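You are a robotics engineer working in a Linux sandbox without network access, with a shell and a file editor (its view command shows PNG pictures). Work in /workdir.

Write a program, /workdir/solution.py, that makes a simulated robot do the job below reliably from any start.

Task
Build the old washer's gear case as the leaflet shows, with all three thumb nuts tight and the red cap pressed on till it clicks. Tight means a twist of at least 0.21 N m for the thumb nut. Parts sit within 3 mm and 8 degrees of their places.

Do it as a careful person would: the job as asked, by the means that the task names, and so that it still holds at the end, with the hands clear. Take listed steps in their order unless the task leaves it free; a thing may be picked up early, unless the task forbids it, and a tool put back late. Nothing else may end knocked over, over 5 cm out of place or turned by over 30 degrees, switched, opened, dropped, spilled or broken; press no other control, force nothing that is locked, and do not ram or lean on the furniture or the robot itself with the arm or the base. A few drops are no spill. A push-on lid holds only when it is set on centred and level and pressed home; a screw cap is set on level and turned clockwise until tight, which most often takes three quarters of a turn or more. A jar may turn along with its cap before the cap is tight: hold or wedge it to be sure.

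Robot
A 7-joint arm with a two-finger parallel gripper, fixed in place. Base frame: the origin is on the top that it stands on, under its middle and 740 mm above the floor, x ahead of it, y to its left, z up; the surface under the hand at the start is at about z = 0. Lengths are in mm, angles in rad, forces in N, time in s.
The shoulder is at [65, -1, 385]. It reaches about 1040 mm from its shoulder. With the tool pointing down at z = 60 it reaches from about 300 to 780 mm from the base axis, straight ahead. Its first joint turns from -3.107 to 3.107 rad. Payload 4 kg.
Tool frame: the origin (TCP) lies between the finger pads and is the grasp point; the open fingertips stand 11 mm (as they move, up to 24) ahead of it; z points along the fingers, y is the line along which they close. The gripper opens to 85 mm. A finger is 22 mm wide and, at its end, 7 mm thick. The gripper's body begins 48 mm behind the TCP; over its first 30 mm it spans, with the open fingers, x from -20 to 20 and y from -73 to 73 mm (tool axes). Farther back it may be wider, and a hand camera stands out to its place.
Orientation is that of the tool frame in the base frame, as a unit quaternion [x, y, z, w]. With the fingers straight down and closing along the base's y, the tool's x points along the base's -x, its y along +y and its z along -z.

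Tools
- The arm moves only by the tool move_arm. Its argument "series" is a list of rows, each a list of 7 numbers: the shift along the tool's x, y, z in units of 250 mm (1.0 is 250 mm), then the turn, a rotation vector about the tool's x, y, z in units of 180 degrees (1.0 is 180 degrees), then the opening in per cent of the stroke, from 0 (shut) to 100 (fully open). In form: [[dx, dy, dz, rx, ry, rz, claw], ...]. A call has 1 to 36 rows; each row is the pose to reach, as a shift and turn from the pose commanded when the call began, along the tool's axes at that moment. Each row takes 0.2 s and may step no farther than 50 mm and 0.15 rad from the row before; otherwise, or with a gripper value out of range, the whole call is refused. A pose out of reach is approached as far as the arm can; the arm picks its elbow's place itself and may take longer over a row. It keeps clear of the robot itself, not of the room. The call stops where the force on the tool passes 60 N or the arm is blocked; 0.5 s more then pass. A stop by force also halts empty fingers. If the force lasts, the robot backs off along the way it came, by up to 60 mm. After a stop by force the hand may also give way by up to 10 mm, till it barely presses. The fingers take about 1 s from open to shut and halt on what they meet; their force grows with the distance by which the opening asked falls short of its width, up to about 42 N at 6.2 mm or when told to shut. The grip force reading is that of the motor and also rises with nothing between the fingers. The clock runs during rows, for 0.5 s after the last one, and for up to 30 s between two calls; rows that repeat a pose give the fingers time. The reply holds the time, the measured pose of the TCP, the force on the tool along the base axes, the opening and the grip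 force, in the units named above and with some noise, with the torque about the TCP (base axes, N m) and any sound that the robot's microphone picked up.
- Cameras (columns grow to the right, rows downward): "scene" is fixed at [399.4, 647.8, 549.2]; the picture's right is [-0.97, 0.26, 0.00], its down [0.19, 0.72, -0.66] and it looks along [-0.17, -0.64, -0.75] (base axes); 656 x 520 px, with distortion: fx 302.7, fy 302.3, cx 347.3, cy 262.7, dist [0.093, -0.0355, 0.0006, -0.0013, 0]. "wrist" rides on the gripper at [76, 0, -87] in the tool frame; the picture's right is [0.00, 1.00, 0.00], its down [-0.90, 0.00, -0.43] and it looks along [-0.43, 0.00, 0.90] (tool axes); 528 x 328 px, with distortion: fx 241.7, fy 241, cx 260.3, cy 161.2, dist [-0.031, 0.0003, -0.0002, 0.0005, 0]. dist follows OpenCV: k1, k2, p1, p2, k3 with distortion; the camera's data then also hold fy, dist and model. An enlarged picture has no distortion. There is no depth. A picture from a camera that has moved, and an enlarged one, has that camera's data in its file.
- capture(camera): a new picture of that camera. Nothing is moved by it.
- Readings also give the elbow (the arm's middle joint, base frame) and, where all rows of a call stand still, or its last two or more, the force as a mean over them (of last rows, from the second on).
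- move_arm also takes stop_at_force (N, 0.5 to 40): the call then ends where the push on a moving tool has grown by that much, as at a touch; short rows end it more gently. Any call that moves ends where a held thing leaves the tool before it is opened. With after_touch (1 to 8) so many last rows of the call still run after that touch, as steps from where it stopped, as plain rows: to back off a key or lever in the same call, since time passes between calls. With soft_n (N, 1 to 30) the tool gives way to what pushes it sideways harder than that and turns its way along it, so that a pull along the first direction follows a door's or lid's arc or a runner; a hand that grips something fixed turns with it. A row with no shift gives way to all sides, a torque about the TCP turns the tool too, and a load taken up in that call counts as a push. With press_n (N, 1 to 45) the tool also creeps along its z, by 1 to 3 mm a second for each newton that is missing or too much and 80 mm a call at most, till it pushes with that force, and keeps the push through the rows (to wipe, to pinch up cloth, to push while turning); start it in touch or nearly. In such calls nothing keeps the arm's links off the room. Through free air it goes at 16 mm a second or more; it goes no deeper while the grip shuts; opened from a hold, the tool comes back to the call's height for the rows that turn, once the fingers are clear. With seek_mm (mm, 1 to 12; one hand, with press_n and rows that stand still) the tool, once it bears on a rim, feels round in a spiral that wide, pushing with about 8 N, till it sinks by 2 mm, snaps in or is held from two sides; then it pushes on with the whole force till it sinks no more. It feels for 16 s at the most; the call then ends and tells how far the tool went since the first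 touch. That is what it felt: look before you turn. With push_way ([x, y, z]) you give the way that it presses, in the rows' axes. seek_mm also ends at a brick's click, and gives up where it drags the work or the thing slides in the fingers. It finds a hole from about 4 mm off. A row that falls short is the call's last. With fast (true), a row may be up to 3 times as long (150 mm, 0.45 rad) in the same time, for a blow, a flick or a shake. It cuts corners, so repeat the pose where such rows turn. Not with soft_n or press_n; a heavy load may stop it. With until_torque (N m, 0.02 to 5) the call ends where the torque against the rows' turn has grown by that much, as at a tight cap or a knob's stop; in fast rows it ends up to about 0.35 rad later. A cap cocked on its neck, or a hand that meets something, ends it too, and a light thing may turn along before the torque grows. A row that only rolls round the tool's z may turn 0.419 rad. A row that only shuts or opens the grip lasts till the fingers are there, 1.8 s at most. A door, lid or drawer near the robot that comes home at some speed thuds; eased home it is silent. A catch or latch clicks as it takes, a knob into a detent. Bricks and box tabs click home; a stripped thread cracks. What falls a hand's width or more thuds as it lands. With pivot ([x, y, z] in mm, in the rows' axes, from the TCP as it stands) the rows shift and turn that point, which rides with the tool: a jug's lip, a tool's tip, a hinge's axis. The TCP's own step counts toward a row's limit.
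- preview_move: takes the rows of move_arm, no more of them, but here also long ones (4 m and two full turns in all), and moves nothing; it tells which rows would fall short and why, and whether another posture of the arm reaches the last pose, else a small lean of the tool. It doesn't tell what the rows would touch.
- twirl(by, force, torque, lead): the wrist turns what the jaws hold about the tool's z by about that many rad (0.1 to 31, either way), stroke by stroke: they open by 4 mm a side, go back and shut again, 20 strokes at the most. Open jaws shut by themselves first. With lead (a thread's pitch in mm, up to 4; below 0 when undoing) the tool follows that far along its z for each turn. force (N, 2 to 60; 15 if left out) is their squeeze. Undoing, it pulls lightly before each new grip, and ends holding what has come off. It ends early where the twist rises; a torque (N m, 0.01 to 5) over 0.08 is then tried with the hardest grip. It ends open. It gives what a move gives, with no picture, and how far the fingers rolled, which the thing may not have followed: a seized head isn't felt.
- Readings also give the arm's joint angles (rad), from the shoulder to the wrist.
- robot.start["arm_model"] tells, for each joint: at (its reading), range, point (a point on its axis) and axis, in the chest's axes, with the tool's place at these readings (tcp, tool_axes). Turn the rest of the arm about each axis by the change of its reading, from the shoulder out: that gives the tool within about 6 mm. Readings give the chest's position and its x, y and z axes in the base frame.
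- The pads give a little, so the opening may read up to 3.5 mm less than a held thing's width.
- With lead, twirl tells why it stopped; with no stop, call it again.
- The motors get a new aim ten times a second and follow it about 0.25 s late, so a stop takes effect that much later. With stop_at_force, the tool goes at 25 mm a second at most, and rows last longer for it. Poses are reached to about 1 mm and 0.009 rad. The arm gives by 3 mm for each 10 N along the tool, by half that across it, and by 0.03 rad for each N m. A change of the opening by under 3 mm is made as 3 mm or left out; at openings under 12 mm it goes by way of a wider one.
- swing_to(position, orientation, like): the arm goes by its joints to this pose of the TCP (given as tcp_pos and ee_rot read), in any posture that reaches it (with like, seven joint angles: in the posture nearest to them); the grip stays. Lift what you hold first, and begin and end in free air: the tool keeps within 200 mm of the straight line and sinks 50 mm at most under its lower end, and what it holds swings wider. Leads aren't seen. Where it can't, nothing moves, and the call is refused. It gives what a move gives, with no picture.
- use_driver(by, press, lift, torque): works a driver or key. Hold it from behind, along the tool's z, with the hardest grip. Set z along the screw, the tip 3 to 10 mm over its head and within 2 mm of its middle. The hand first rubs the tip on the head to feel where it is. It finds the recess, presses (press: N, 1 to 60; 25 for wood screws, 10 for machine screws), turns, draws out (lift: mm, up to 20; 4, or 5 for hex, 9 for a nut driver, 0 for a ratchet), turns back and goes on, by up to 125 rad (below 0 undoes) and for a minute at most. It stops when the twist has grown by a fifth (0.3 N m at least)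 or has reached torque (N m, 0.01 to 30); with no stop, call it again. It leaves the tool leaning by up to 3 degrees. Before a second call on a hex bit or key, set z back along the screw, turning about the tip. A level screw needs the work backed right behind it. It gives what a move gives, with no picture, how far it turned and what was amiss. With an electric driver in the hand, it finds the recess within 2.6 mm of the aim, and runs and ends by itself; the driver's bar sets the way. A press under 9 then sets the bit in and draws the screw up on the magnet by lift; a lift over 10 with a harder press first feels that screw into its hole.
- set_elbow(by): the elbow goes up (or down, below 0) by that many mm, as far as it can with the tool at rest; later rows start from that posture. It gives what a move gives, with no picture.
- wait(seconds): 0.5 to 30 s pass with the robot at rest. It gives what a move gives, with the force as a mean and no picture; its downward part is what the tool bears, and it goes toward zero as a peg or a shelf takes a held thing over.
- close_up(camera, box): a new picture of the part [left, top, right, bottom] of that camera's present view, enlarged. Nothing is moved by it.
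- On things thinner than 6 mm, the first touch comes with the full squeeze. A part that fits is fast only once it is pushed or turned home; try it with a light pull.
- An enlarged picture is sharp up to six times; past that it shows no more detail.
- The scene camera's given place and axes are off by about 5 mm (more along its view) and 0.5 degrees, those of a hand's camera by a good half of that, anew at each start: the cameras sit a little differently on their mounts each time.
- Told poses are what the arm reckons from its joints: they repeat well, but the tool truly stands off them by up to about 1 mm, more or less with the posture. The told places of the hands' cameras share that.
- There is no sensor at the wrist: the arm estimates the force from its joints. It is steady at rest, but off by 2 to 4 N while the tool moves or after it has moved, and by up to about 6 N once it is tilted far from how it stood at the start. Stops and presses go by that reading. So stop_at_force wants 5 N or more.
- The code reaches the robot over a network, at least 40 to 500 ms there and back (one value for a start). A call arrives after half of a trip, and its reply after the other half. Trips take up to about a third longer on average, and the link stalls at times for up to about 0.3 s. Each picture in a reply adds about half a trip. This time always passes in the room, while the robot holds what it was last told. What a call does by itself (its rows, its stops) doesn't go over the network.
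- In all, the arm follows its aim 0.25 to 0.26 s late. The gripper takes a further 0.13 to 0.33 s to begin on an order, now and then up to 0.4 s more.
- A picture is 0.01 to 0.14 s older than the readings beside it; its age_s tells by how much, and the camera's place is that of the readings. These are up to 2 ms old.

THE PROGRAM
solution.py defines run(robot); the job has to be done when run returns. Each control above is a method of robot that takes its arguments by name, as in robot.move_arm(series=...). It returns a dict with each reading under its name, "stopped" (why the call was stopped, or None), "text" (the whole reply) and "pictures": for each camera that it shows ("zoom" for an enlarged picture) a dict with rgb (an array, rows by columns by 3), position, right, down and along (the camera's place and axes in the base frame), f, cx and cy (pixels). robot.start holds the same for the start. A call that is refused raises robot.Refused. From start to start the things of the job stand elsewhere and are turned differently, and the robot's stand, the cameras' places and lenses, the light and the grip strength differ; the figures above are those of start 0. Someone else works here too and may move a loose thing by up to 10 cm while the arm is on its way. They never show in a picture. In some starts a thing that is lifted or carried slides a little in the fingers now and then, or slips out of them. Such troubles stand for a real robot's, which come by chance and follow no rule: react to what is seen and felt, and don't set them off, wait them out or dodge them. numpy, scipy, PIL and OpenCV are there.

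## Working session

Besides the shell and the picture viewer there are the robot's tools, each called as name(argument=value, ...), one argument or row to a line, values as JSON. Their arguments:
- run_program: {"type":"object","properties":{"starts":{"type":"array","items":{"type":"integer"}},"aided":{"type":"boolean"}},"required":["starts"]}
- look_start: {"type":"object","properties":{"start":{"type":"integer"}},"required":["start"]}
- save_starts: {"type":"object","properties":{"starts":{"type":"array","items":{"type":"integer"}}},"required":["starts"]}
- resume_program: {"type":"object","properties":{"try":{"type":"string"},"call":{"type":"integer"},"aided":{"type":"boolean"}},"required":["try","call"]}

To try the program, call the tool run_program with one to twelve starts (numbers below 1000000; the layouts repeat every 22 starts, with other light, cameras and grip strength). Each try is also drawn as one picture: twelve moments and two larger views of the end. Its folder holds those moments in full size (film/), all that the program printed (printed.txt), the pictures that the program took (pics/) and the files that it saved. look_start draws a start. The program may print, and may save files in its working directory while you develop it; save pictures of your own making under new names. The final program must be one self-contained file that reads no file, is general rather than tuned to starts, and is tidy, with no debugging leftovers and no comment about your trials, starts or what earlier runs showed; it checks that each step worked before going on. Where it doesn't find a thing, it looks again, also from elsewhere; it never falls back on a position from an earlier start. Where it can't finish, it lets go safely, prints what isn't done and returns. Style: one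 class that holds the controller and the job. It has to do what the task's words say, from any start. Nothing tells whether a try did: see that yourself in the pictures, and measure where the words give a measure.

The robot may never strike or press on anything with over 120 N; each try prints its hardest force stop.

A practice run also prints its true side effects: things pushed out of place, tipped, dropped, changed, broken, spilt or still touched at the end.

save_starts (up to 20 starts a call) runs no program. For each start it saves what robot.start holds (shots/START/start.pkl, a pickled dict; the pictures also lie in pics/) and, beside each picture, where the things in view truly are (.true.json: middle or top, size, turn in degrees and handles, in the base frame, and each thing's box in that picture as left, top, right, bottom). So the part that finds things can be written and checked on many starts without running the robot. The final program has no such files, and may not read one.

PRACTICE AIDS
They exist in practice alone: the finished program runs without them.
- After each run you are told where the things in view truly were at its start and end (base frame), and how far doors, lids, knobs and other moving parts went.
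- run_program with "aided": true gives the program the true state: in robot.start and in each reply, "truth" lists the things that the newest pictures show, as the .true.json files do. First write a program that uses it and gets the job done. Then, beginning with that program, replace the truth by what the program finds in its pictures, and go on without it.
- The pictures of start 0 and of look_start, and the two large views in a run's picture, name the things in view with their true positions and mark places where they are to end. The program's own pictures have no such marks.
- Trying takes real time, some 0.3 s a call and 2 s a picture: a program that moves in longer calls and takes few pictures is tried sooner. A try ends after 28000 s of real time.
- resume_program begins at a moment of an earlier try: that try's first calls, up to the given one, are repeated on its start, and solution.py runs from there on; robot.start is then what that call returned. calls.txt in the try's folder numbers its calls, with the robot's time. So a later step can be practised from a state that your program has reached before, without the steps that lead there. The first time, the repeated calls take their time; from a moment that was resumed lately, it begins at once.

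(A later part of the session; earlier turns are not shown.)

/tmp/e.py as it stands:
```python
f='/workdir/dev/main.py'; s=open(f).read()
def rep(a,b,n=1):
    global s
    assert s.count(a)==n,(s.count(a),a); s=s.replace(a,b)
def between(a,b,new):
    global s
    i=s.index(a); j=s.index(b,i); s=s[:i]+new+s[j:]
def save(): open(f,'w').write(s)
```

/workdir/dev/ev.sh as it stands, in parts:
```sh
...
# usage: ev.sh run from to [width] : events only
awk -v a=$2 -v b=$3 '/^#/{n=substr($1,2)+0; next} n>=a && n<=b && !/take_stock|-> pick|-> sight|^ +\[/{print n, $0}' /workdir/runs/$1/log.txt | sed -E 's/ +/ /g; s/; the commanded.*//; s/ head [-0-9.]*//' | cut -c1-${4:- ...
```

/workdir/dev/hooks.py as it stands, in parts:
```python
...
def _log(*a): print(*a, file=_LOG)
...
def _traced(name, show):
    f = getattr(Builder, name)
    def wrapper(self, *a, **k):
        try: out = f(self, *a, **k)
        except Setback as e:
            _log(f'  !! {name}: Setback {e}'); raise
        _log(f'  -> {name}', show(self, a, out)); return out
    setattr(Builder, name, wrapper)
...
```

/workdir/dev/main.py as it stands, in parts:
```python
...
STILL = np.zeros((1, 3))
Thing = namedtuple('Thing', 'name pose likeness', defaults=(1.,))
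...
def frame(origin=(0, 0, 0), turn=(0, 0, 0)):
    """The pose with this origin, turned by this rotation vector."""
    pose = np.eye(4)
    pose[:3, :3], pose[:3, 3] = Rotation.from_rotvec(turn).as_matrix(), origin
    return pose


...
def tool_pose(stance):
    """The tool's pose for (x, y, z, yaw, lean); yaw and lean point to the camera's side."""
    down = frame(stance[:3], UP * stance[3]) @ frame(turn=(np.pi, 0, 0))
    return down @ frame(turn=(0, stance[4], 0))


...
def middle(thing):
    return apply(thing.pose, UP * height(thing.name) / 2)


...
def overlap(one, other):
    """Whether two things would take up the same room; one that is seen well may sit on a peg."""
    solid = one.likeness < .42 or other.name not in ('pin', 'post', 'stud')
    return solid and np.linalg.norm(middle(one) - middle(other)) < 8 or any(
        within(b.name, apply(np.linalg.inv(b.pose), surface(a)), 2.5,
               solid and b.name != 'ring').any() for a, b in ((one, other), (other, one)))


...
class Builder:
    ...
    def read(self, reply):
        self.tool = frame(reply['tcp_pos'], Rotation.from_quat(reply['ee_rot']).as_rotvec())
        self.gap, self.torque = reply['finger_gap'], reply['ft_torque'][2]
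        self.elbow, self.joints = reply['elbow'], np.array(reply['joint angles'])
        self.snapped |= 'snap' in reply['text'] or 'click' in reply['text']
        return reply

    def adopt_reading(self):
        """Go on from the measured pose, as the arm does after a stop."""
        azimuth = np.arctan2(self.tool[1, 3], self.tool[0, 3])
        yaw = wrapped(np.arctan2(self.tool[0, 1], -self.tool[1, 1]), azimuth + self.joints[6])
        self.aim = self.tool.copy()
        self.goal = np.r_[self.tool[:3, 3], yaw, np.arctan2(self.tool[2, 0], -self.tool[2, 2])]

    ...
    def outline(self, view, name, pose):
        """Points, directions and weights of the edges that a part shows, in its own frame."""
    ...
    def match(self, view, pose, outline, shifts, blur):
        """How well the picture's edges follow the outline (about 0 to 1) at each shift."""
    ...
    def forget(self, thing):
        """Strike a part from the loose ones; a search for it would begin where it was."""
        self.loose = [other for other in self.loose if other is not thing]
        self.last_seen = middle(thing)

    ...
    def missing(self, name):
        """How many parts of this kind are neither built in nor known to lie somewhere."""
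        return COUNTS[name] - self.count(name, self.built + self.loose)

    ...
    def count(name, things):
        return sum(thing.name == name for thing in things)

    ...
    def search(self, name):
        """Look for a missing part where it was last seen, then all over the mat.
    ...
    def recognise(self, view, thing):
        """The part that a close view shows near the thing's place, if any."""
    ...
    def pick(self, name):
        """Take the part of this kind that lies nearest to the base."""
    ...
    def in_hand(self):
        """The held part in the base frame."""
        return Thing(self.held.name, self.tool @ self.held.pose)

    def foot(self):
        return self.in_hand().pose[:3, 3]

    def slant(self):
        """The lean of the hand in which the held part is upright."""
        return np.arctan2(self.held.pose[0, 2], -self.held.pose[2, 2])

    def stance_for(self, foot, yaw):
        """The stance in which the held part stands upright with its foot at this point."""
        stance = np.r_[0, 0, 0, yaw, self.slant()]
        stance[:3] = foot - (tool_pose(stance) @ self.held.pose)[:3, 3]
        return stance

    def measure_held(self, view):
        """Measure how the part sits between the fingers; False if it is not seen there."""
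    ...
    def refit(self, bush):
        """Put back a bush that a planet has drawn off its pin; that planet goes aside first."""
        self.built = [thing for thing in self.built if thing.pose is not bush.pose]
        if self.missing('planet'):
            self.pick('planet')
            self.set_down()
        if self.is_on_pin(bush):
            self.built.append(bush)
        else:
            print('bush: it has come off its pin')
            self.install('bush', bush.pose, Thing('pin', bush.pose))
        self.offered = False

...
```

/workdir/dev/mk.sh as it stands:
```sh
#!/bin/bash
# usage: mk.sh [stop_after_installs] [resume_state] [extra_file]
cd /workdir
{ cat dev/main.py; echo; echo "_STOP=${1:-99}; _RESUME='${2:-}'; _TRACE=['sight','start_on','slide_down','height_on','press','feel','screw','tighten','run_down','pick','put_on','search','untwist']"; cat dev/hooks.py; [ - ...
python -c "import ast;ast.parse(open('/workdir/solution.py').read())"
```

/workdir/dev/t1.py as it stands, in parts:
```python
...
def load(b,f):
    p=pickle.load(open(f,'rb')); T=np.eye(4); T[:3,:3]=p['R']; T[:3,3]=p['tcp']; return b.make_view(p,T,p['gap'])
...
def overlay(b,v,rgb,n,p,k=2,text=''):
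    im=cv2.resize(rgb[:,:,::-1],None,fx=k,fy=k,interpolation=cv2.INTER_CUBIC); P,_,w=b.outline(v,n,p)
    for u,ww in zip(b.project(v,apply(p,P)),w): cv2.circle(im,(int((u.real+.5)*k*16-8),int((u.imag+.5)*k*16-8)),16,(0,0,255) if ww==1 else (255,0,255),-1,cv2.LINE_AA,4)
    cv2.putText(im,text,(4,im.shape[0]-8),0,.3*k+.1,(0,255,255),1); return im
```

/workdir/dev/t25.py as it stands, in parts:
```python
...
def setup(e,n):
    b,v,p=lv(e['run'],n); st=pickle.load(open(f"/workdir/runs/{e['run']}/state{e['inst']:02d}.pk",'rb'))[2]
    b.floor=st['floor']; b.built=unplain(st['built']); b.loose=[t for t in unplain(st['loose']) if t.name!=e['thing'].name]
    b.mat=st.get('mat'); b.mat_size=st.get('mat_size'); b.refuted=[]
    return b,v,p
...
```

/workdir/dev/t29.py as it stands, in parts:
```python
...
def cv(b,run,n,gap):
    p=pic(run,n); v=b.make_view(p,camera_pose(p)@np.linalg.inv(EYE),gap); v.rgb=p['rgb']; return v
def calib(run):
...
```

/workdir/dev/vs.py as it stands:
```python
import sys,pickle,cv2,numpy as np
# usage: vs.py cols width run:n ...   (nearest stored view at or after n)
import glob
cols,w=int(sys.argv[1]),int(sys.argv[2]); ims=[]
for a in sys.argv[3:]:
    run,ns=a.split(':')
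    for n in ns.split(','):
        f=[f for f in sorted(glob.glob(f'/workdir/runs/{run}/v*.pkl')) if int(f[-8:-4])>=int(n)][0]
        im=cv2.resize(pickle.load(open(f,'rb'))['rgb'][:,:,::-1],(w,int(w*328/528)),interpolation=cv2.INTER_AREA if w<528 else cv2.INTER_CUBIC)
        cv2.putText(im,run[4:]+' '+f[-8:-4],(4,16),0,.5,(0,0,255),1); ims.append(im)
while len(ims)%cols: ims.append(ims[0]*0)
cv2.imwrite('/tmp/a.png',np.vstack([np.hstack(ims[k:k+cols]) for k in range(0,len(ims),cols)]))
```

```bash
cd /workdir; grep -c XX runs/037_*/log.txt; grep -B8 XX runs/037_start13206/log.txt | grep -E 'grip|stop_at' | cut -c1-200 | head -4; echo; grep -n -E 'install [6-9]|XX' runs/037_start13204/log.txt runs/037_start21/log.txt; awk '/== install 8/{f=1} f' runs/037_start13204/log.txt | grep -v '^#' | grep -v take_stock | sed -E 's/ +/ /g; s/ head [-0-9.]*//' | cut -c1-200 | sed -n 14,40p; echo;  awk '/== install 8/{f=1} f' runs/037_start21/log.txt | grep -E 'start_on|slide_down' | head -14| cut -c1-130
```

```text
runs/037_start13200/log.txt:2
runs/037_start13201/log.txt:2
runs/037_start13202/log.txt:3
runs/037_start13204/log.txt:2
runs/037_start13206/log.txt:0
runs/037_start21/log.txt:0

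runs/037_start13204/log.txt:188:== install 6 planet at call 120 t=196 real=445
runs/037_start13204/log.txt:200:  XX bush taken off 0 0 -16 30
runs/037_start13204/log.txt:282:== install 7 bush at call 180 t=321 real=809
runs/037_start13204/log.txt:360:== install 8 planet at call 224 t=393 real=1011
runs/037_start13204/log.txt:372:  XX bush taken off 1 60 110 2
runs/037_start21/log.txt:197:== install 6 planet at call 126 t=188 real=445
runs/037_start21/log.txt:235:== install 7 planet at call 149 t=216 real=531
runs/037_start21/log.txt:270:== install 8 planet at call 170 t=241 real=597
runs/037_start21/log.txt:305:== install 9 planet at call 191 t=266 real=671
 fit height_on planet [354.03, 375.21, 24.35] axis [-0.063, 0.049] score 0.28 tint [0.8, 0.42] d=[1.7, -0.5, -7.0]
 fit height_on planet [354.0, 376.82, 28.63] axis [0.001, 0.023] score 0.14 tint [0.6, 0.55] d=[1.6, 1.1, -2.8]
 fit height_on planet [351.33, 375.98, 23.11] axis [0.059, -0.035] score 0.35 tint [0.67, 0.46] d=[-1.1, 0.3, -8.3]
 -> height_on -8.129354892448983
 -> is_on_pin False
 -> fallen 257 [352.0, 376.0, 7.0] planet 352,375,35 0.58 ax[-0.0, -0.4, -0.92]; planet 481,340,35 0.18 ax[-0.19, -0.23, -0.95]; planet 318,378,35 0.19 ax[-0.04, -0.13, -0.99]; planet 353,308,30 0.17 
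 -> fallen 257 [352.0, 344.0, 32.0] planet 352,374,32 0.58 ax[-0.0, -0.39, -0.92]; planet 333,338,74 0.20 ax[0.77, -0.1, 0.63]; planet 318,378,31 0.19 ax[-0.04, -0.13, -0.99]; planet 305,343,23 0.17 a
 -> fallen 257 [352.0, 344.0, 65.0] planet 352,379,31 0.39; planet 333,338,74 0.20 ax[0.77, -0.09, 0.63]; planet 331,398,108 0.17 ax[-0.28, -0.3, -0.91]; planet 331,305,88 0.15 ax[0.26, 0.83, -0.5]
 fit recognise planet [352.88, 368.86, 32.46] axis [-0.001, -0.396] score 0.18 tint [0.76, 0.5] d=[1.0, -9.6, -15.0]
 fit recognise planet [352.89, 361.16, 15.62] axis [-0.001, -0.396] score 0.35 tint [0.86, 0.47] d=[1.1, -17.3, -31.8]
 -> locate planet 352,378,47 0.58 ax[-0.0, -0.4, -0.92] => None
 fit recognise planet [191.62, 365.43, 36.09] axis [0.108, -0.569] score 0.14 tint [0.15, 0.29] d=[0.6, 6.6, -2.5]
 fit recognise planet [183.21, 360.78, 33.92] axis [0.108, -0.569] score 0.23 tint [0.03, 0.26] d=[-7.8, 2.0, -4.7]
 -> locate planet 191,359,39 0.20 ax[0.11, -0.57, -0.82] => None
 fit recognise planet [316.49, 385.0, 69.22] axis [-0.038, -0.128] score 0.17 tint [0.3, 0.46] d=[-3.3, 3.4, 22.7]
 fit recognise planet [321.15, 393.94, 71.85] axis [-0.038, -0.128] score 0.19 tint [0.58, 0.37] d=[1.3, 12.3, 25.3]
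 -> locate planet 320,382,47 0.19 ax[-0.04, -0.13, -0.99] => None
 -> fallen 268 [352.0, 376.0, 7.0] planet 330,317,29 0.20 ax[-0.91, -0.1, -0.4]; planet 307,350,17 0.19 ax[0.57, -0.19, 0.8]
 -> fallen 268 [352.0, 344.0, 32.0] planet 309,352,21 0.19 ax[0.56, -0.2, 0.81]; planet 319,313,42 0.26 ax[0.61, 0.58, -0.54]
 -> fallen 268 [352.0, 344.0, 65.0] planet 357,394,66 0.20 ax[0.39, -0.43, 0.81]; planet 364,357,40 0.25; planet 363,352,103 0.17 ax[-0.67, 0.28, -0.69]
 fit recognise planet [317.52, 304.11, 33.59] axis [0.613, 0.575] score 0.12 tint [0.53, 0.49] d=[-1.7, -9.3, -8.5]
 fit recognise planet [317.13, 309.0, 46.18] axis [0.613, 0.575] score 0.15 tint [0.79, 0.6] d=[-2.1, -4.4, 4.1]
 -> locate planet 319,313,42 0.26 ax[0.61, 0.58, -0.54] => None
 fit recognise planet [355.88, 359.66, 32.35] axis [-0.068, -0.085] score 0.25 tint [0.62, 0.55] d=[-13.5, -1.3, -24.0]
 fit recognise planet [382.38, 357.77, 49.49] axis [-0.068, -0.085] score 0.47 tint [0.51, 0.2] d=[13.0, -3.2, -6.8]
 -> locate planet 369,361,56 0.25 => None
 fit recognise planet [346.26, 402.26, 60.27] axis [0.394, -0.431] score 0.16 tint [0.73, 0.44] d=[-10.9, 8.3, -5.7]

#180 t=254 r=2 move_arm[1] start_on<put_on  p=[318.4, 344.9, 136.8] F=[0.5, -0.6, -0.5] T=[0.09, 0.09, -0.14] gap=22.0 gf=31.5 j7=
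#181 t=256 r=4 move_arm[7] start_on<put_on {'stop_at_force': 10} p=[318.5, 344.9, 105.6] F=[0.1, -1.1, 0.7] T=[0.22, 0.13, -0.19] 
#182 t=257 r=1 move_arm[1] start_on<put_on  p=[318.4, 343.9, 100.6] F=[-0.1, 0.4, 1.3] T=[-0.05, 0.06, -0.22] gap=22.0 gf=32.0 j7=
#183 t=258 r=5 move_arm[3] start_on<put_on  p=[318.0, 344.6, 94.0] F=[0.6, 0.5, 1.8] T=[0.02, 0.11, -0.18] gap=22.0 gf=31.9 j7=0.6
  -> start_on True
#184 t=260 r=16 move_arm[6] slide_down<put_on {'stop_at_force': 12} p=[318.1, 344.7, 73.2] F=[-1.4, -0.4, 5.8] T=[-0.07, -0.03, -0
  -> slide_down True
#201 t=280 r=2 move_arm[1] start_on<put_on  p=[349.5, 313.2, 147.5] F=[1.1, 0.5, 0.1] T=[-0.12, 0.15, -0.24] gap=22.0 gf=32.0 j7=0
#202 t=283 r=4 move_arm[9] start_on<put_on {'stop_at_force': 10} p=[349.1, 312.6, 105.9] F=[-1.3, 0.2, 0.9] T=[-0.1, -0.12, -0.13]
#203 t=283 r=1 move_arm[1] start_on<put_on  p=[349.8, 313.0, 100.9] F=[-0.8, 0.5, 1.2] T=[-0.04, -0.09, -0.09] gap=22.0 gf=32.0 j7
#204 t=284 r=6 move_arm[3] start_on<put_on  p=[349.5, 313.1, 94.8] F=[1.4, 0.4, 1.3] T=[0.06, 0.27, -0.13] gap=22.0 gf=31.6 j7=0.7
  -> start_on True
#205 t=286 r=19 move_arm[6] slide_down<put_on {'stop_at_force': 12} p=[349.7, 313.0, 73.1] F=[-1.0, -1.7, 8.0] T=[0.14, 0.07, -0.1
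  -> slide_down True
```

```bash
cd /workdir; export OMP_NUM_THREADS=1 OPENBLAS_NUM_THREADS=1; python - <<'EOF'
exec(open('/tmp/e.py').read())
rep('''        if self.missing('planet'):
            self.pick('planet')
''','''        if self.missing('planet'):
            self.loose += [Thing('planet', bush.pose.copy())] * self.offered
            self.pick('planet')
''')
rep('''    solid = one.likeness < .42 or other.name not in ('pin', 'post', 'stud')
''','''    seen_well = one.likeness > (.29 if one.name == 'planet' else .42)
    solid = not seen_well or other.name not in ('pin', 'post', 'stud')
''')
save()
EOF
cat > /tmp/t.py <<'EOF'
import sys; sys.path.insert(0,'/workdir/dev')
from t29 import *
ims=[]
for d in sorted(glob.glob('/workdir/runs/037_*')):
    run=d.split('/')[-1]; hv=None
    for l in open(d+'/log.txt'):
        if l.startswith('== install'): inst=int(l.split()[2])
        if l.startswith('#'): n=int(l.split()[0][1:])
        if 'look<height_on' in l and hv is None: hv=n
        if '-> put_on' in l or 'put_on: Setback' in l: hv=None
        if 'is_on_pin False' in l and hv and n-hv<8:
            b,v,p=setup(dict(run=run,inst=inst,thing=Thing('x',None)),hv)
            k=b.count('planet',b.built); bush=[t for t in b.built if t.name=='bush' and np.linalg.norm(t.pose-b.built[2+k].pose)<3][0]
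            b.built=[t for t in b.built if t is not bush]
            t=b.recognise(v,Thing('planet',bush.pose.copy())); print(run,hv,t and (t.pose[:3,3],t.pose[:3,2],t.likeness))
            ims.append(cv2.resize(overlay(b,v,p['rgb'],'planet',t.pose,1) if t else p['rgb'][:,:,::-1],(400,248))); hv=0
while len(ims)%4: ims.append(ims[0]*0)
cv2.imwrite('/tmp/a.png',np.vstack([np.hstack(ims[j:j+4]) for j in range(0,len(ims),4)]))
EOF
python /tmp/t.py; grep -h 'close_up look<sight' runs/037_start21/log.txt | tail -3 | cut -c1-40
```

```text
037_start13200 155 None
037_start13200 262 None
037_start13201 155 None
037_start13201 301 (array([353.36, 315.93,  21.44]), array([0., 0., 1.]), np.float64(0.3407244551958873))
037_start13202 159 (array([352.95, 372.  ,  35.45]), array([-0.25,  0.3 ,  0.92]), np.float64(0.3767407474560552))
037_start13202 275 (array([318.53, 344.65,  22.11]), array([0., 0., 1.]), np.float64(0.2911834645644297))
037_start13202 375 (array([353.76, 314.24,  22.36]), array([0., 0., 1.]), np.float64(0.3197069621363899))
037_start13204 155 None
037_start13204 251 None
#158 t=228 close_up look<sight {'box': [
#179 t=253 close_up look<sight {'box': [
#200 t=279 close_up look<sight {'box': [
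```

View /tmp/a.png

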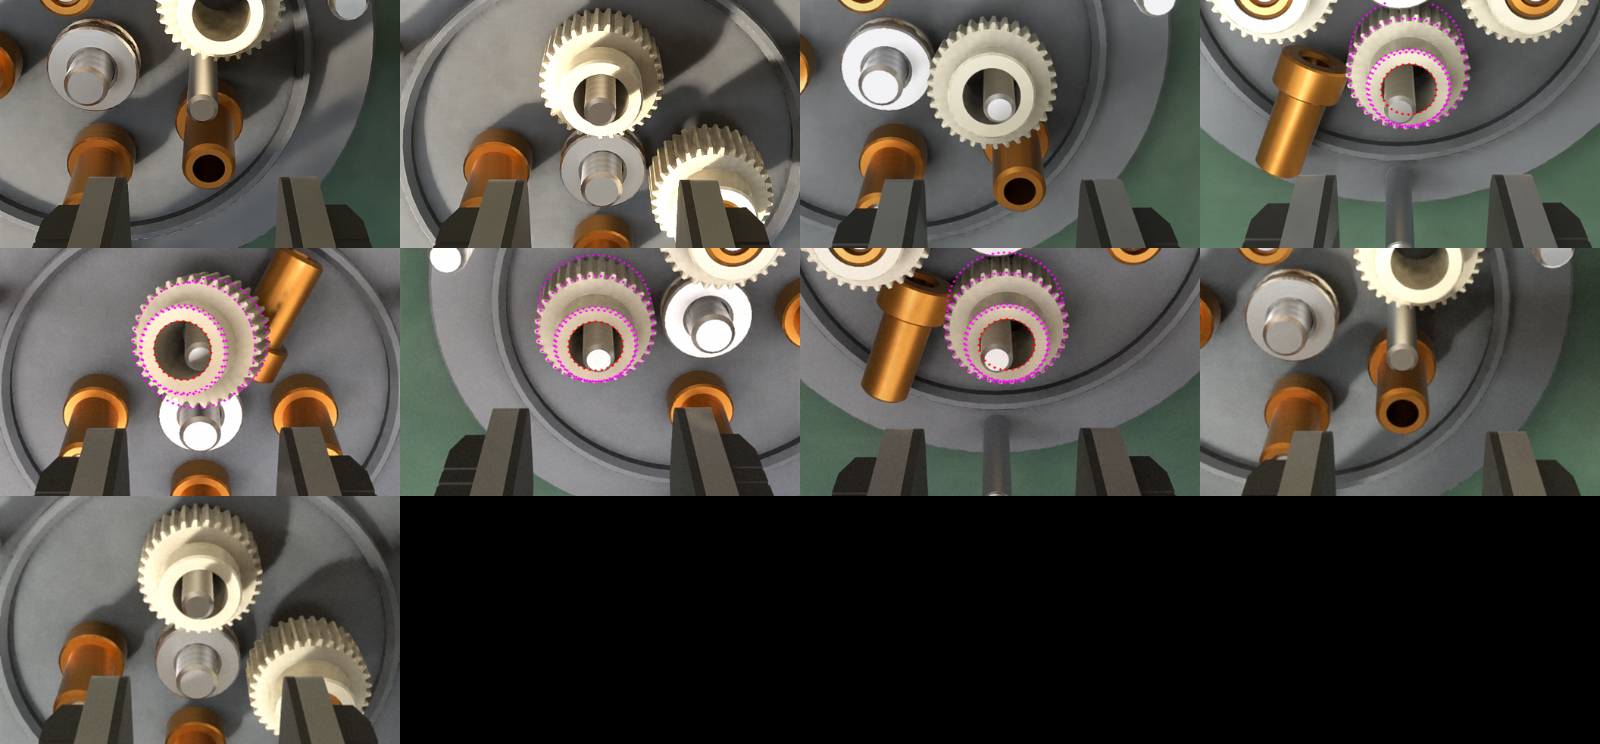

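```bash
cd /workdir; cat > dev/x_jam.py <<'EOF'
_sv3 = Builder.survey
def _survey3(self):
    _sv3(self)
    self.read(self.robot.start); self.adopt_reading(); self.opening = 0; self.strained = False
    self.held = Thing(*_pk.load(open('/workdir/runs/037_start21/v0179.pkl', 'rb'))['held'])
    self.forget(min((t for t in self.loose if t.name == 'planet'), key=lambda t: np.linalg.norm(middle(t) - middle(self.built[0]))))
    _log('foot', self.foot(), self.robot.start['force'])
    self.goal[2] = self.stance_for(np.r_[self.foot()[:2], self.floor + 50 - 4.5], self.goal[3])[2]; self.aim = tool_pose(self.goal)
Builder.survey = _survey3
def _once(name, result):
    f = getattr(Builder, name)
    def g(self, *a, **k):
        setattr(Builder, name, f); return result
    setattr(Builder, name, g)
_once('regroup', None); _once('sight', None); _once('start_on', True)
_traced('is_on_pin', lambda s, a, o: o)
EOF
dev/mk.sh 8 /workdir/runs/037_start21/state08.pk dev/x_jam.py
```

```text
(no output)
```

resume_program(
  try="036_start21",
  call=184,
)

```text
start 21: the program ran to its end; ended at 621 s after 283 calls; force stops 0; side effects: none; picture: runs/038_start21/film.png
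truly, at the start (base frame, mm): thrust bearing middle [478.0, 472.0, 20.0], turned -180.0 degrees; thrust bearing middle [528.0, 472.0, 20.0], turned -180.0 degrees; flanged bush middle [485.0, 415.0, 26.0], turned -180.0 degrees; planet gear middle [215.0, 465.0, 21.0], turned -180.0 degrees; flanged bush middle [540.0, 415.0, 26.0], turned -180.0 degrees; planet gear middle [153.0, 465.0, 21.0], turned -180.0 degrees; flanged bush middle [595.0, 415.0, 26.0], turned -180.0 degrees; planet gear middle [91.0, 465.0, 21.0], turned -180.0 degrees; flanged bush middle [650.0, 415.0, 26.0], turned -180.0 degrees; planet gear middle [29.0, 465.0, 21.0], turned -180.0 degrees; sun gear shaft middle [485.0, 340.0, 51.0], turned -180.0 degrees; ring gear middle [615.0, 298.0, 27.0], turned -180.0 degrees; gear case cover middle [160.0, 303.0, 19.0], turned 180.0 degrees; shaft seal middle [25.0, 270.0, 20.0], turned -180.0 degrees; belt pulley middle [28.0, 345.0, 16.0], turned -180.0 degrees; thumb nut middle [585.0, 472.0, 16.0], turned -180.0 degrees
truly, at the end (base frame, mm): thrust bearing middle [351.0, 346.0, 27.0], turned 135.0 degrees; thrust bearing middle [528.0, 472.0, 20.0], turned 180.0 degrees; flanged bush middle [382.0, 346.0, 40.0], turned 133.0 degrees; planet gear middle [382.0, 346.0, 45.0], turned 179.0 degrees; flanged bush middle [350.0, 378.0, 40.0], turned 180.0 degrees; planet gear middle [350.0, 378.0, 45.0], turned 180.0 degrees; flanged bush middle [314.0, 317.0, 40.0], turned -129.0 degrees; planet gear middle [319.0, 343.0, 35.0], turned 157.0 degrees; flanged bush middle [351.0, 315.0, 40.0], turned -172.0 degrees; planet gear middle [29.0, 465.0, 21.0], turned 180.0 degrees; sun gear shaft middle [485.0, 340.0, 51.0], turned -180.0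 degrees; ring gear middle [615.0, 298.0, 27.0], turned 180.0 degrees; gear case cover middle [160.0, 303.0, 19.0], turned 180.0 degrees; shaft seal middle [25.0, 270.0, 20.0], turned 180.0 degrees; belt pulley middle [28.0, 345.0, 16.0], turned 180.0 degrees; thumb nut middle [585.0, 472.0, 16.0], turned 180.0 degrees
planet: it is no longer where it was
planet: it is no longer where it was
planet: it is no longer where it was
planet: it is no longer where it was
planet: it is no longer where it was
planet: it is no longer where it was
planet: it is no longer where it was
planet: it is no longer where it was
planet: it is no longer where it was
planet: it is no longer where it was
planet: it is no longer where it was
planet: it is no longer where it was
planet: it is no longer where it was
planet: it is no longer where it was
planet: it is no longer where it was
planet: it is no longer where it was
planet: stopped in row 1: the held thing left the tool; the commanded pose is now the measured one
planet: stopped in row 1: the held thing left the tool; the commanded pose is now the measured one
planet: it is no longer where it was
planet: it is no longer where it was
planet: it is no longer where it was
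planet: it is no longer where it was
planet: it is no longer where it was
planet: it is no longer where it was
planet: it is no longer where it was
Not finished: the planet could not be fitted. Still to be fitted: 1 bearing, 2 planet, 1 sun, 1 ring, 1 cover, 3 nut, 1 seal, 1 pulley, 1 cap.
```

```bash
cd /workdir; head -60 runs/038_start21/log.txt | sed -E 's/ T=\[[^]]*\]//; s/the force on the tool changed by as much as was asked.*/GUARD/; s/ head [-0-9.]*//; s/ j7=[-0-9.]*//' | cut -c1-190
```

```text
foot [319.24 347.03  56.79] [-1.2, -0.2, 8.5]
== install 8 planet at call 170 t=0 real=0
#171 t=271 r=12 move_arm[6] slide_down<put_on {'stop_at_force': 12} p=[319.0, 348.1, 97.3] F=[0.1, -0.3, 0.1] gap=22.0 gf=32.4 stopped in row 3: GUARD
#172 t=273 r=23 move_arm[10] slide_down<put_on  p=[319.3, 351.0, 96.8] F=[0.1, -1.0, 8.6] gap=22.0 gf=31.5 
#173 t=274 r=10 move_arm[6] slide_down<put_on {'stop_at_force': 12} p=[320.1, 352.7, 96.6] F=[-0.2, -0.5, -0.1] gap=22.0 gf=32.4 stopped in row 3: GUARD
#174 t=277 r=21 move_arm[10] slide_down<put_on  p=[319.9, 354.1, 96.3] F=[-2.1, -6.0, 9.2] gap=22.0 gf=31.6 
#175 t=278 r=9 move_arm[6] slide_down<put_on {'stop_at_force': 12} p=[319.7, 353.9, 95.9] F=[0.5, -1.1, 1.4] gap=22.0 gf=31.8 stopped in row 3: GUARD
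#176 t=281 r=18 move_arm[10] slide_down<put_on  p=[319.2, 353.7, 95.5] F=[-1.5, -2.5, 9.4] gap=22.0 gf=31.7 
#177 t=282 r=11 move_arm[6] slide_down<put_on {'stop_at_force': 12} p=[319.1, 353.9, 95.8] F=[-0.7, 1.2, 0.6] gap=22.0 gf=31.9 stopped in row 3: GUARD
#178 t=284 r=20 move_arm[10] slide_down<put_on  p=[318.9, 352.0, 90.2] F=[-0.4, -3.9, 2.7] gap=22.0 gf=31.8 
#179 t=286 r=12 move_arm[6] slide_down<put_on {'stop_at_force': 12} p=[318.9, 351.8, 89.1] F=[2.0, -2.2, -0.5] gap=22.0 gf=31.7 stopped in row 4: GUARD
#180 t=288 r=22 move_arm[10] slide_down<put_on  p=[317.8, 350.8, 84.7] F=[0.2, -5.1, 2.0] gap=22.0 gf=31.0 
#181 t=290 r=11 move_arm[4] slide_down<put_on {'stop_at_force': 12} p=[318.1, 350.2, 81.8] F=[0.2, -2.8, -1.4] gap=22.0 gf=32.0 stopped in row 4: GUARD
#182 t=292 r=23 move_arm[10] slide_down<put_on  p=[317.5, 349.5, 78.0] F=[2.1, -3.2, 0.5] gap=22.0 gf=32.2 
  -> slide_down False
#183 t=293 r=7 move_arm[1] release<let_go  p=[317.6, 349.5, 78.0] F=[2.1, -3.1, 0.6] gap=22.0 gf=31.8 
#184 t=294 r=7 move_arm[1] grip<release  p=[317.8, 350.4, 77.6] F=[2.1, 0.2, -0.4] gap=28.1 gf=0.2 
#185 t=295 r=1 move_arm[1] let_go<put_on  p=[318.0, 351.3, 117.9] F=[0.9, -0.1, -0.4] gap=28.1 gf=0.0 
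  -> put_on None
#186 t=296 r=2 move_arm[3] travel<height_on  p=[318.4, 346.2, 120.1] F=[0.9, -0.2, -0.5] gap=28.1 gf=0.0 
#187 t=296 close_up look<height_on {'box': [186, 132, 329, 221]}
   fit height_on planet [318.19, 347.53, 46.94] axis [-0.017, -0.006] score 0.12 tint [0.65, 0.17] d=[-0.3, 2.7, 15.2]
   fit height_on planet [316.93, 346.17, 29.99] axis [0.062, 0.094] score 0.22 tint [0.83, 0.13] d=[-1.6, 1.3, -1.8]
#188 t=300 r=4 move_arm[10] travel<height_on  p=[318.6, 345.0, 120.1] F=[0.6, -0.4, 0.2] gap=28.1 gf=0.1 
#189 t=300 close_up look<height_on {'box': [187, 132, 327, 219]}
   fit height_on planet [318.9, 345.27, 29.92] axis [0.008, -0.019] score 0.14 tint [0.61, 0.33] d=[0.4, 0.4, -1.9]
   fit height_on planet [315.61, 345.55, 27.52] axis [0.071, 0.117] score 0.50 tint [0.81, 0.18] d=[-2.9, 0.7, -4.3]
  -> height_on -2.973483883328453
#190 t=303 r=5 move_arm[10] travel<is_on_pin  p=[318.2, 344.6, 119.6] F=[0.2, 0.4, -0.1] gap=28.1 gf=0.0 
#191 t=303 close_up look<is_on_pin {'box': [208, 138, 309, 200]}
  -> is_on_pin False
#192 t=304 r=2 move_arm[3] travel<locate  p=[318.3, 344.4, 117.4] F=[1.4, 0.1, 0.4] gap=39.9 gf=0.2 
#193 t=304 close_up look<locate {'box': [198, 118, 317, 192]}
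   fit recognise planet [319.03, 350.04, 30.95] axis [0.0, 0.0] score 0.38 tint [0.68, 0.07] d=[0.5, 5.2, 9.2]
#194 t=304 close_up look<locate {'box': [61, 8, 454, 252]}
   fit recognise planet [318.93, 349.92, 31.04] axis [0.0, 0.0] score 0.51 tint [0.71, 0.09] d=[0.4, 5.1, 9.3]
  -> locate planet 319,345,22 1.00 => None
  !! pick: Setback it is no longer where it was
#195 t=308 r=2 move_arm[3] travel<height_on  p=[318.2, 345.5, 119.9] F=[0.0, 0.5, 0.1] gap=39.9 gf=0.0 
#196 t=308 close_up look<height_on {'box': [186, 132, 328, 220]}
   fit height_on planet [317.66, 347.7, 47.38] axis [-0.003, -0.022] score 0.11 tint [0.67, 0.15] d=[-0.9, 2.9, 15.6]
   fit height_on planet [316.6, 347.45, 32.41] axis [0.081, 0.102] score 0.45 tint [0.78, 0.33] d=[-1.9, 2.6, 0.6]
  -> height_on 1.806137444412167
#197 t=310 r=2 move_arm[3] travel<poise  p=[318.8, 344.9, 116.3] F=[1.1, -0.3, 1.5] gap=39.9 gf=0.1 
#198 t=312 r=1 move_arm[1] grip<poise  p=[318.7, 345.1, 116.8] F=[1.0, 0.1, 0.3] gap=14.8 gf=0.0 
#199 t=312 r=1 move_arm[1] poise<press  p=[318.8, 344.9, 87.4] F=[-0.3, -0.4, 0.6] gap=14.8 gf=0.1 
#200 t=314 r=5 move_arm[3] press<install  p=[318.5, 345.0, 79.1] F=[-0.2, -2.5, 6.8] gap=14.8 gf=0.1 
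#201 t=314 r=5 move_arm[1] press<install  p=[318.6, 345.1, 78.9] F=[-0.7, -3.2, 10.6] gap=14.8 gf=0.1 
#202 t=315 r=5 move_arm[1] press<install  p=[318.7, 345.1, 78.9] F=[-0.8, -3.3, 10.5] gap=14.8 gf=0.0 
#203 t=316 r=4 move_arm[1] press<install  p=[318.7, 345.1, 78.9] F=[-0.7, -3.3, 10.6] gap=14.8 gf=0.1 
#204 t=317 r=4 move_arm[1] press<install  p=[318.7, 345.1, 78.9] F=[-0.8, -3.4, 10.5] gap=14.8 gf=0.1 
#205 t=317 r=5 move_arm[1] press<install  p=[318.7, 345.1, 78.9] F=[-0.6, -3.2, 10.7] gap=14.8 gf=0.1 
#206 t=318 r=5 move_arm[1] release<press  p=[318.6, 345.1, 79.0] F=[0.8, -2.1, 6.7] gap=14.8 gf=0.6 
#207 t=320 r=11 move_arm[1] grip<release  p=[318.5, 345.0, 79.3] F=[0.3, -1.1, 2.2] gap=20.9 gf=0.0 
#208 t=321 r=1 move_arm[1] withdraw<press  p=[318.1, 344.0, 118.1] F=[0.6, -0.3, -0.1] gap=20.9 gf=0.0 
  -> press False
#209 t=322 r=2 move_arm[3] travel<height_on  p=[318.3, 344.9, 119.3] F=[0.5, 1.2, -0.2] gap=20.9 gf=0.1 
#210 t=322 close_up look<height_on {'box': [186, 132, 329, 221]}
   fit height_on planet [318.35, 347.77, 51.95] axis [-0.005, -0.004] score 0.11 tint [0.61, 0.21] d=[-0.2, 2.9, 20.2]
   fit height_on planet [320.01, 345.73, 30.35] axis [0.077, 0.096] score 0.17 tint [0.74, 0.31] d=[1.5, 0.9, -1.4]
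```

```bash
cd /workdir; export OMP_NUM_THREADS=1 OPENBLAS_NUM_THREADS=1; cat > /tmp/t.py <<'EOF'
import sys; sys.path.insert(0,'/workdir/dev')
from t29 import *
run='036_start21'; st=pickle.load(open('/workdir/runs/037_start21/state08.pk','rb'))[2]
b=calib(run); print(b.mount[:3,3],st['mount'][:3,3]); b.mount=st['mount']; b.cast=st['cast']
import t29; t29.EYE=st['eye']
held=Thing(*pickle.load(open('/workdir/runs/037_start21/v0179.pkl','rb'))['held']); ims=[]
s0=pickle.load(open('/workdir/runs/038_start21/start.pk','rb')); print(s0['tcp_pos'],Rotation.from_quat(s0['ee_rot']).as_matrix()[:,2])
for n in (151,187,205,212,302):
  for dx in (-1,0,1):
    v=cv(b,run,n,22); b.tool=v.tool; b.gap=22; b.held=Thing('planet',frame((dx,0,0))@held.pose)
    ok=b.measure_held(v); t=b.in_hand(); sc=b.match(v,t.pose,b.outline(v,'planet',t.pose),STILL,1)
    print(n,dx,b.held.pose[:3,3],round(b.slant(),3),sc)
    if dx==0: ims.append(cv2.resize(overlay(b,v,v.rgb,'planet',t.pose,2)[150:656,250:800],None,fx=.66,fy=.66))
cv2.imwrite('/tmp/a.png',np.hstack(ims))
EOF
python /tmp/t.py; grep -h 'fit measure_held planet' runs/02[5-9]_*/log.txt runs/03[37]_*/log.txt | sed -E 's/.*axis \[([-0-9.]+), ([-0-9.]+)\].*score ([0-9.]+).*/\1 \2 \3/' | awk '{t=sqrt($1*$1+$2*$2); printf "%.2f\n", t}' | sort -n | uniq -c | tr '\n' ';'
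```

```text
[ 1.76 -2.63 -4.47] [ 2.1  -2.91 -4.2 ]
[319.3, 346.6, 98.4] [-0.    0.01 -1.  ]
151 -1 [ 0.83 -0.11 41.23] -0.006 [0.48]
151 0 [ 0.83 -0.11 41.22] -0.006 [0.48]
151 1 [ 0.82 -0.11 41.23] -0.006 [0.48]
187 -1 [ 0.15 -0.08 41.53] 0.004 [0.55]
187 0 [ 0.15 -0.08 41.52] 0.005 [0.55]
187 1 [ 0.18 -0.08 41.49] 0.004 [0.55]
205 -1 [-1.58 -0.09 42.81] 0.032 [0.52]
205 0 [ 0.14 -0.07 41.32] 0.009 [0.51]
205 1 [ 0.15 -0.07 41.32] 0.009 [0.51]
212 -1 [ 0.22 -0.08 41.26] 0.007 [0.51]
212 0 [ 0.21 -0.08 41.27] 0.007 [0.51]
212 1 [ 0.21 -0.09 41.28] 0.007 [0.51]
302 -1 [ 0.8  -0.12 41.93] -0.005 [0.56]
302 0 [ 0.77 -0.12 41.96] -0.004 [0.56]
302 1 [ 0.85 -0.13 41.91] -0.006 [0.56]
     66 0.00;    160 0.01;     23 0.02;      2 0.03;      3 0.05;      3 0.06;      1 0.07;      1 0.11;      1 0.20;      1 0.36;      7 1.00;
```

View /tmp/a.png

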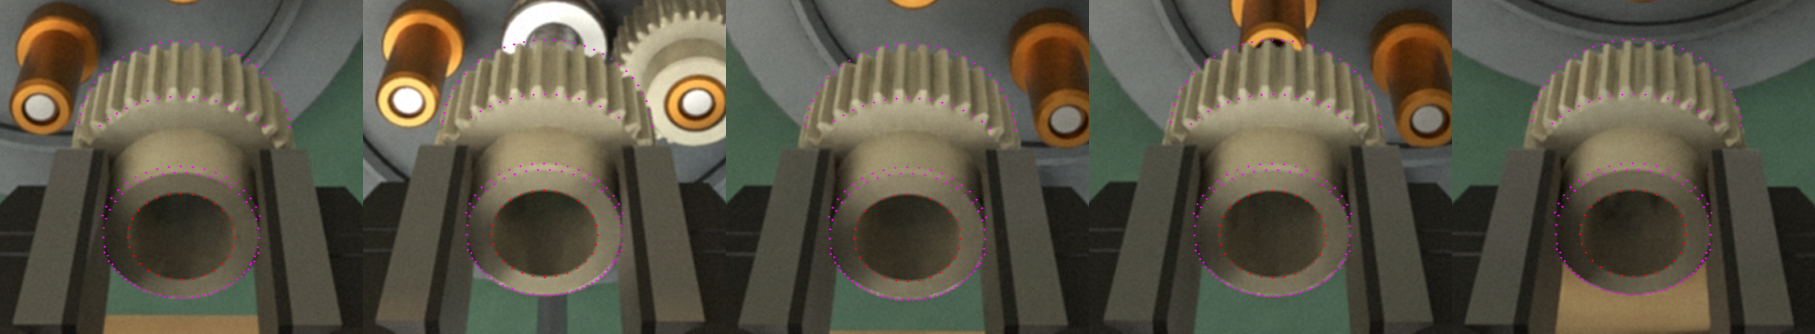

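```bash
cd /workdir; export OMP_NUM_THREADS=1 OPENBLAS_NUM_THREADS=1; python dev/vs.py 4 400 038_start21:187,189,191,193; cat > dev/t31.py <<'EOF'
import sys; sys.path.insert(0,'/workdir/dev')
from t29 import *
def placements(name,runs=('025','027','028','029','033','037')):
    out=[]
    for d in sorted(sum([glob.glob(f'/workdir/runs/{r}_start*') for r in runs],[])):
        run=d.split('/')[-1]; cur=None; fresh=False
        for l in open(d+'/log.txt'):
            if l.startswith('#'): n=int(l.split()[0][1:])
            if '-> pick' in l: fresh=True
            m=re.match(r'   fit measure_held (\w+) \[(.*?)\] axis \[(.*?)\].*score ([0-9.-]*).*d=\[(.*)\]',l)
            if m and m[1]==name and fresh:
                cur=dict(run=run,n=n,ax=np.array(eval(m[3])),sc=float(m[4]),d=np.array(eval(m[5])),w=0,res=None,F=[],P=[]); out.append(cur); fresh=False
            if cur and cur['res'] is None:
                if 'slide_down<put_on  p=' in l: cur['w']+=1
                if re.search('(start_on|slide_down)<put_on',l): cur['P'].append(eval(re.search(r'p=(\[.*?\])',l)[1])); cur['F'].append(eval(re.search(r'F=(\[.*?\])',l)[1]))
                if '-> slide_down' in l or 'start_on False' in l or '-> put_on' in l: cur['res']=l.split()[-1]
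    return [o for o in out if o['res']]
if __name__=='__main__':
    P=placements('planet'); D=np.array([[*p['d'],*p['ax'],p['sc'],p['w']] for p in P]); print(len(D))
    for k,nm in ((2,'dz'),(1,'dy'),(4,'ay')):
        o=np.argsort(D[:,k]); print(nm,[(round(float(D[c,k].mean()),3),round(float((D[c,-1]>0).mean()),2)) for c in np.array_split(o,10)])
    print(np.sort(D[:,2])[:14],np.sort(D[:,2])[-14:])
EOF
python dev/t31.py
```

```text
254
dz [(-0.881, 0.42), (-0.146, 0.65), (0.023, 0.65), (0.119, 0.54), (0.208, 0.76), (0.3, 0.64), (0.376, 0.84), (0.468, 0.64), (0.612, 0.76), (0.864, 0.64)]
dy [(-0.696, 0.5), (-0.196, 0.69), (-0.069, 0.62), (0.042, 0.62), (0.14, 0.72), (0.248, 0.36), (0.32, 0.68), (0.46, 0.72), (0.6, 0.88), (0.88, 0.76)]
ay [(-0.007, 0.77), (-0.002, 0.62), (0.002, 0.69), (0.004, 0.73), (0.006, 0.76), (0.008, 0.64), (0.009, 0.72), (0.011, 0.52), (0.013, 0.6), (0.036, 0.48)]
[-4.1 -3.7 -2.7 -1.7 -1.1 -0.9 -0.6 -0.6 -0.6 -0.6 -0.5 -0.5 -0.5 -0.5] [0.7 0.7 0.8 0.8 0.8 0.8 0.8 0.9 1.  1.  1.2 1.3 1.4 1.7]
```

View /tmp/a.png

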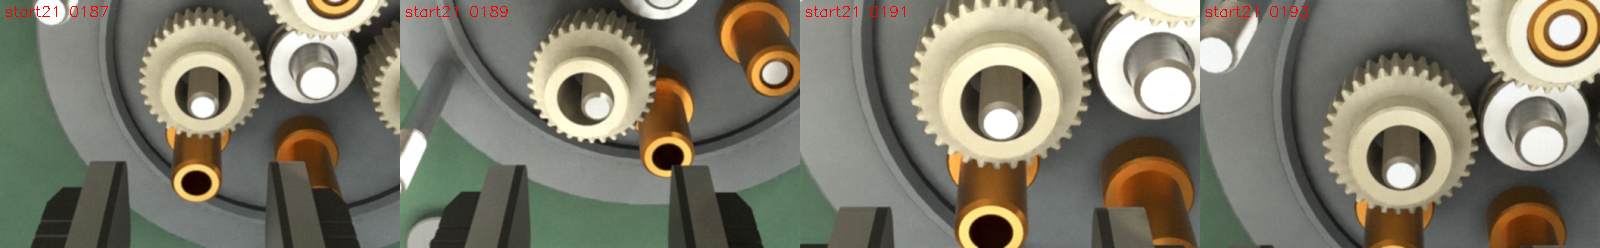

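```bash
cd /workdir; grep close_up runs/036_start21/calls.txt | sed -n 30,34p | tr '\n' ';'; ls runs/036_start21/pics/*zoom.png | xargs -n1 basename | sort -n | sed -n 30,34p | tr '\n' ' '; python - <<'EOF'
exec(open('/tmp/e.py').read())
rep('''            self.loose += [Thing('planet', bush.pose.copy())] * self.offered
''','''            if self.offered:
                self.offered = False
                self.loose.append(Thing('planet', bush.pose.copy()))
''')
save()
EOF
cat >> dev/x_jam.py <<'EOF'
def _norefit(self, bush): raise RuntimeError('dev stop: bush is off')
Builder.refit = _norefit
EOF
dev/mk.sh 8 /workdir/runs/037_start21/state08.pk dev/x_jam.py
```

```text
167 246.6 s close_up;169 250.0 s close_up;174 257.9 s close_up;180 264.3 s close_up;186 270.6 s close_up;197_zoom.png 200_zoom.png 205_zoom.png 212_zoom.png 218_zoom.png 
```

resume_program(
  try="036_start21",
  call=178,
)

```text
start 21: the program ran to its end; ended at 323 s after 53 calls; force stops 0; side effects: none; picture: runs/039_start21/film.png
truly, at the start (base frame, mm): thrust bearing middle [478.0, 472.0, 20.0], turned -180.0 degrees; thrust bearing middle [528.0, 472.0, 20.0], turned -180.0 degrees; flanged bush middle [485.0, 415.0, 26.0], turned -180.0 degrees; planet gear middle [215.0, 465.0, 21.0], turned -180.0 degrees; flanged bush middle [540.0, 415.0, 26.0], turned -180.0 degrees; planet gear middle [153.0, 465.0, 21.0], turned -180.0 degrees; flanged bush middle [595.0, 415.0, 26.0], turned -180.0 degrees; planet gear middle [91.0, 465.0, 21.0], turned -180.0 degrees; flanged bush middle [650.0, 415.0, 26.0], turned -180.0 degrees; planet gear middle [29.0, 465.0, 21.0], turned -180.0 degrees; sun gear shaft middle [485.0, 340.0, 51.0], turned -180.0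 degrees; ring gear middle [615.0, 298.0, 27.0], turned -180.0 degrees; gear case cover middle [160.0, 303.0, 19.0], turned 180.0 degrees; shaft seal middle [25.0, 270.0, 20.0], turned -180.0 degrees; belt pulley middle [28.0, 345.0, 16.0], turned -180.0 degrees; thumb nut middle [585.0, 472.0, 16.0], turned -180.0 degrees
truly, at the end (base frame, mm): thrust bearing middle [351.0, 346.0, 27.0], turned 135.0 degrees; thrust bearing middle [528.0, 472.0, 20.0], turned -180.0 degrees; flanged bush middle [382.0, 346.0, 40.0], turned 133.0 degrees; planet gear middle [382.0, 346.0, 45.0], turned 179.0 degrees; flanged bush middle [350.0, 377.0, 40.0], turned 180.0 degrees; planet gear middle [350.0, 377.0, 45.0], turned 180.0 degrees; flanged bush middle [319.0, 346.0, 40.0], turned -137.0 degrees; planet gear middle [319.0, 346.0, 45.0], turned 173.0 degrees; flanged bush middle [351.0, 314.0, 40.0], turned -172.0 degrees; planet gear middle [29.0, 465.0, 21.0], turned -180.0 degrees; sun gear shaft middle [485.0, 340.0, 51.0], turned -180.0 degrees; ring gear middle [615.0, 298.0, 27.0], turned -180.0 degrees; gear case cover middle [160.0, 303.0, 19.0], turned -180.0 degrees; shaft seal middle [25.0, 270.0, 20.0], turned -180.0 degrees; belt pulley middle [28.0, 345.0, 16.0], turned -180.0 degrees; thumb nut middle [585.0, 472.0, 16.0], turned -180.0 degrees
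planet: stopped in row 1: the held thing left the tool; the commanded pose is now the measured one
Not finished: dev stop. Still to be fitted: 1 bearing, 1 planet, 1 sun, 1 ring, 1 cover, 3 nut, 1 seal, 1 pulley, 1 cap.
```

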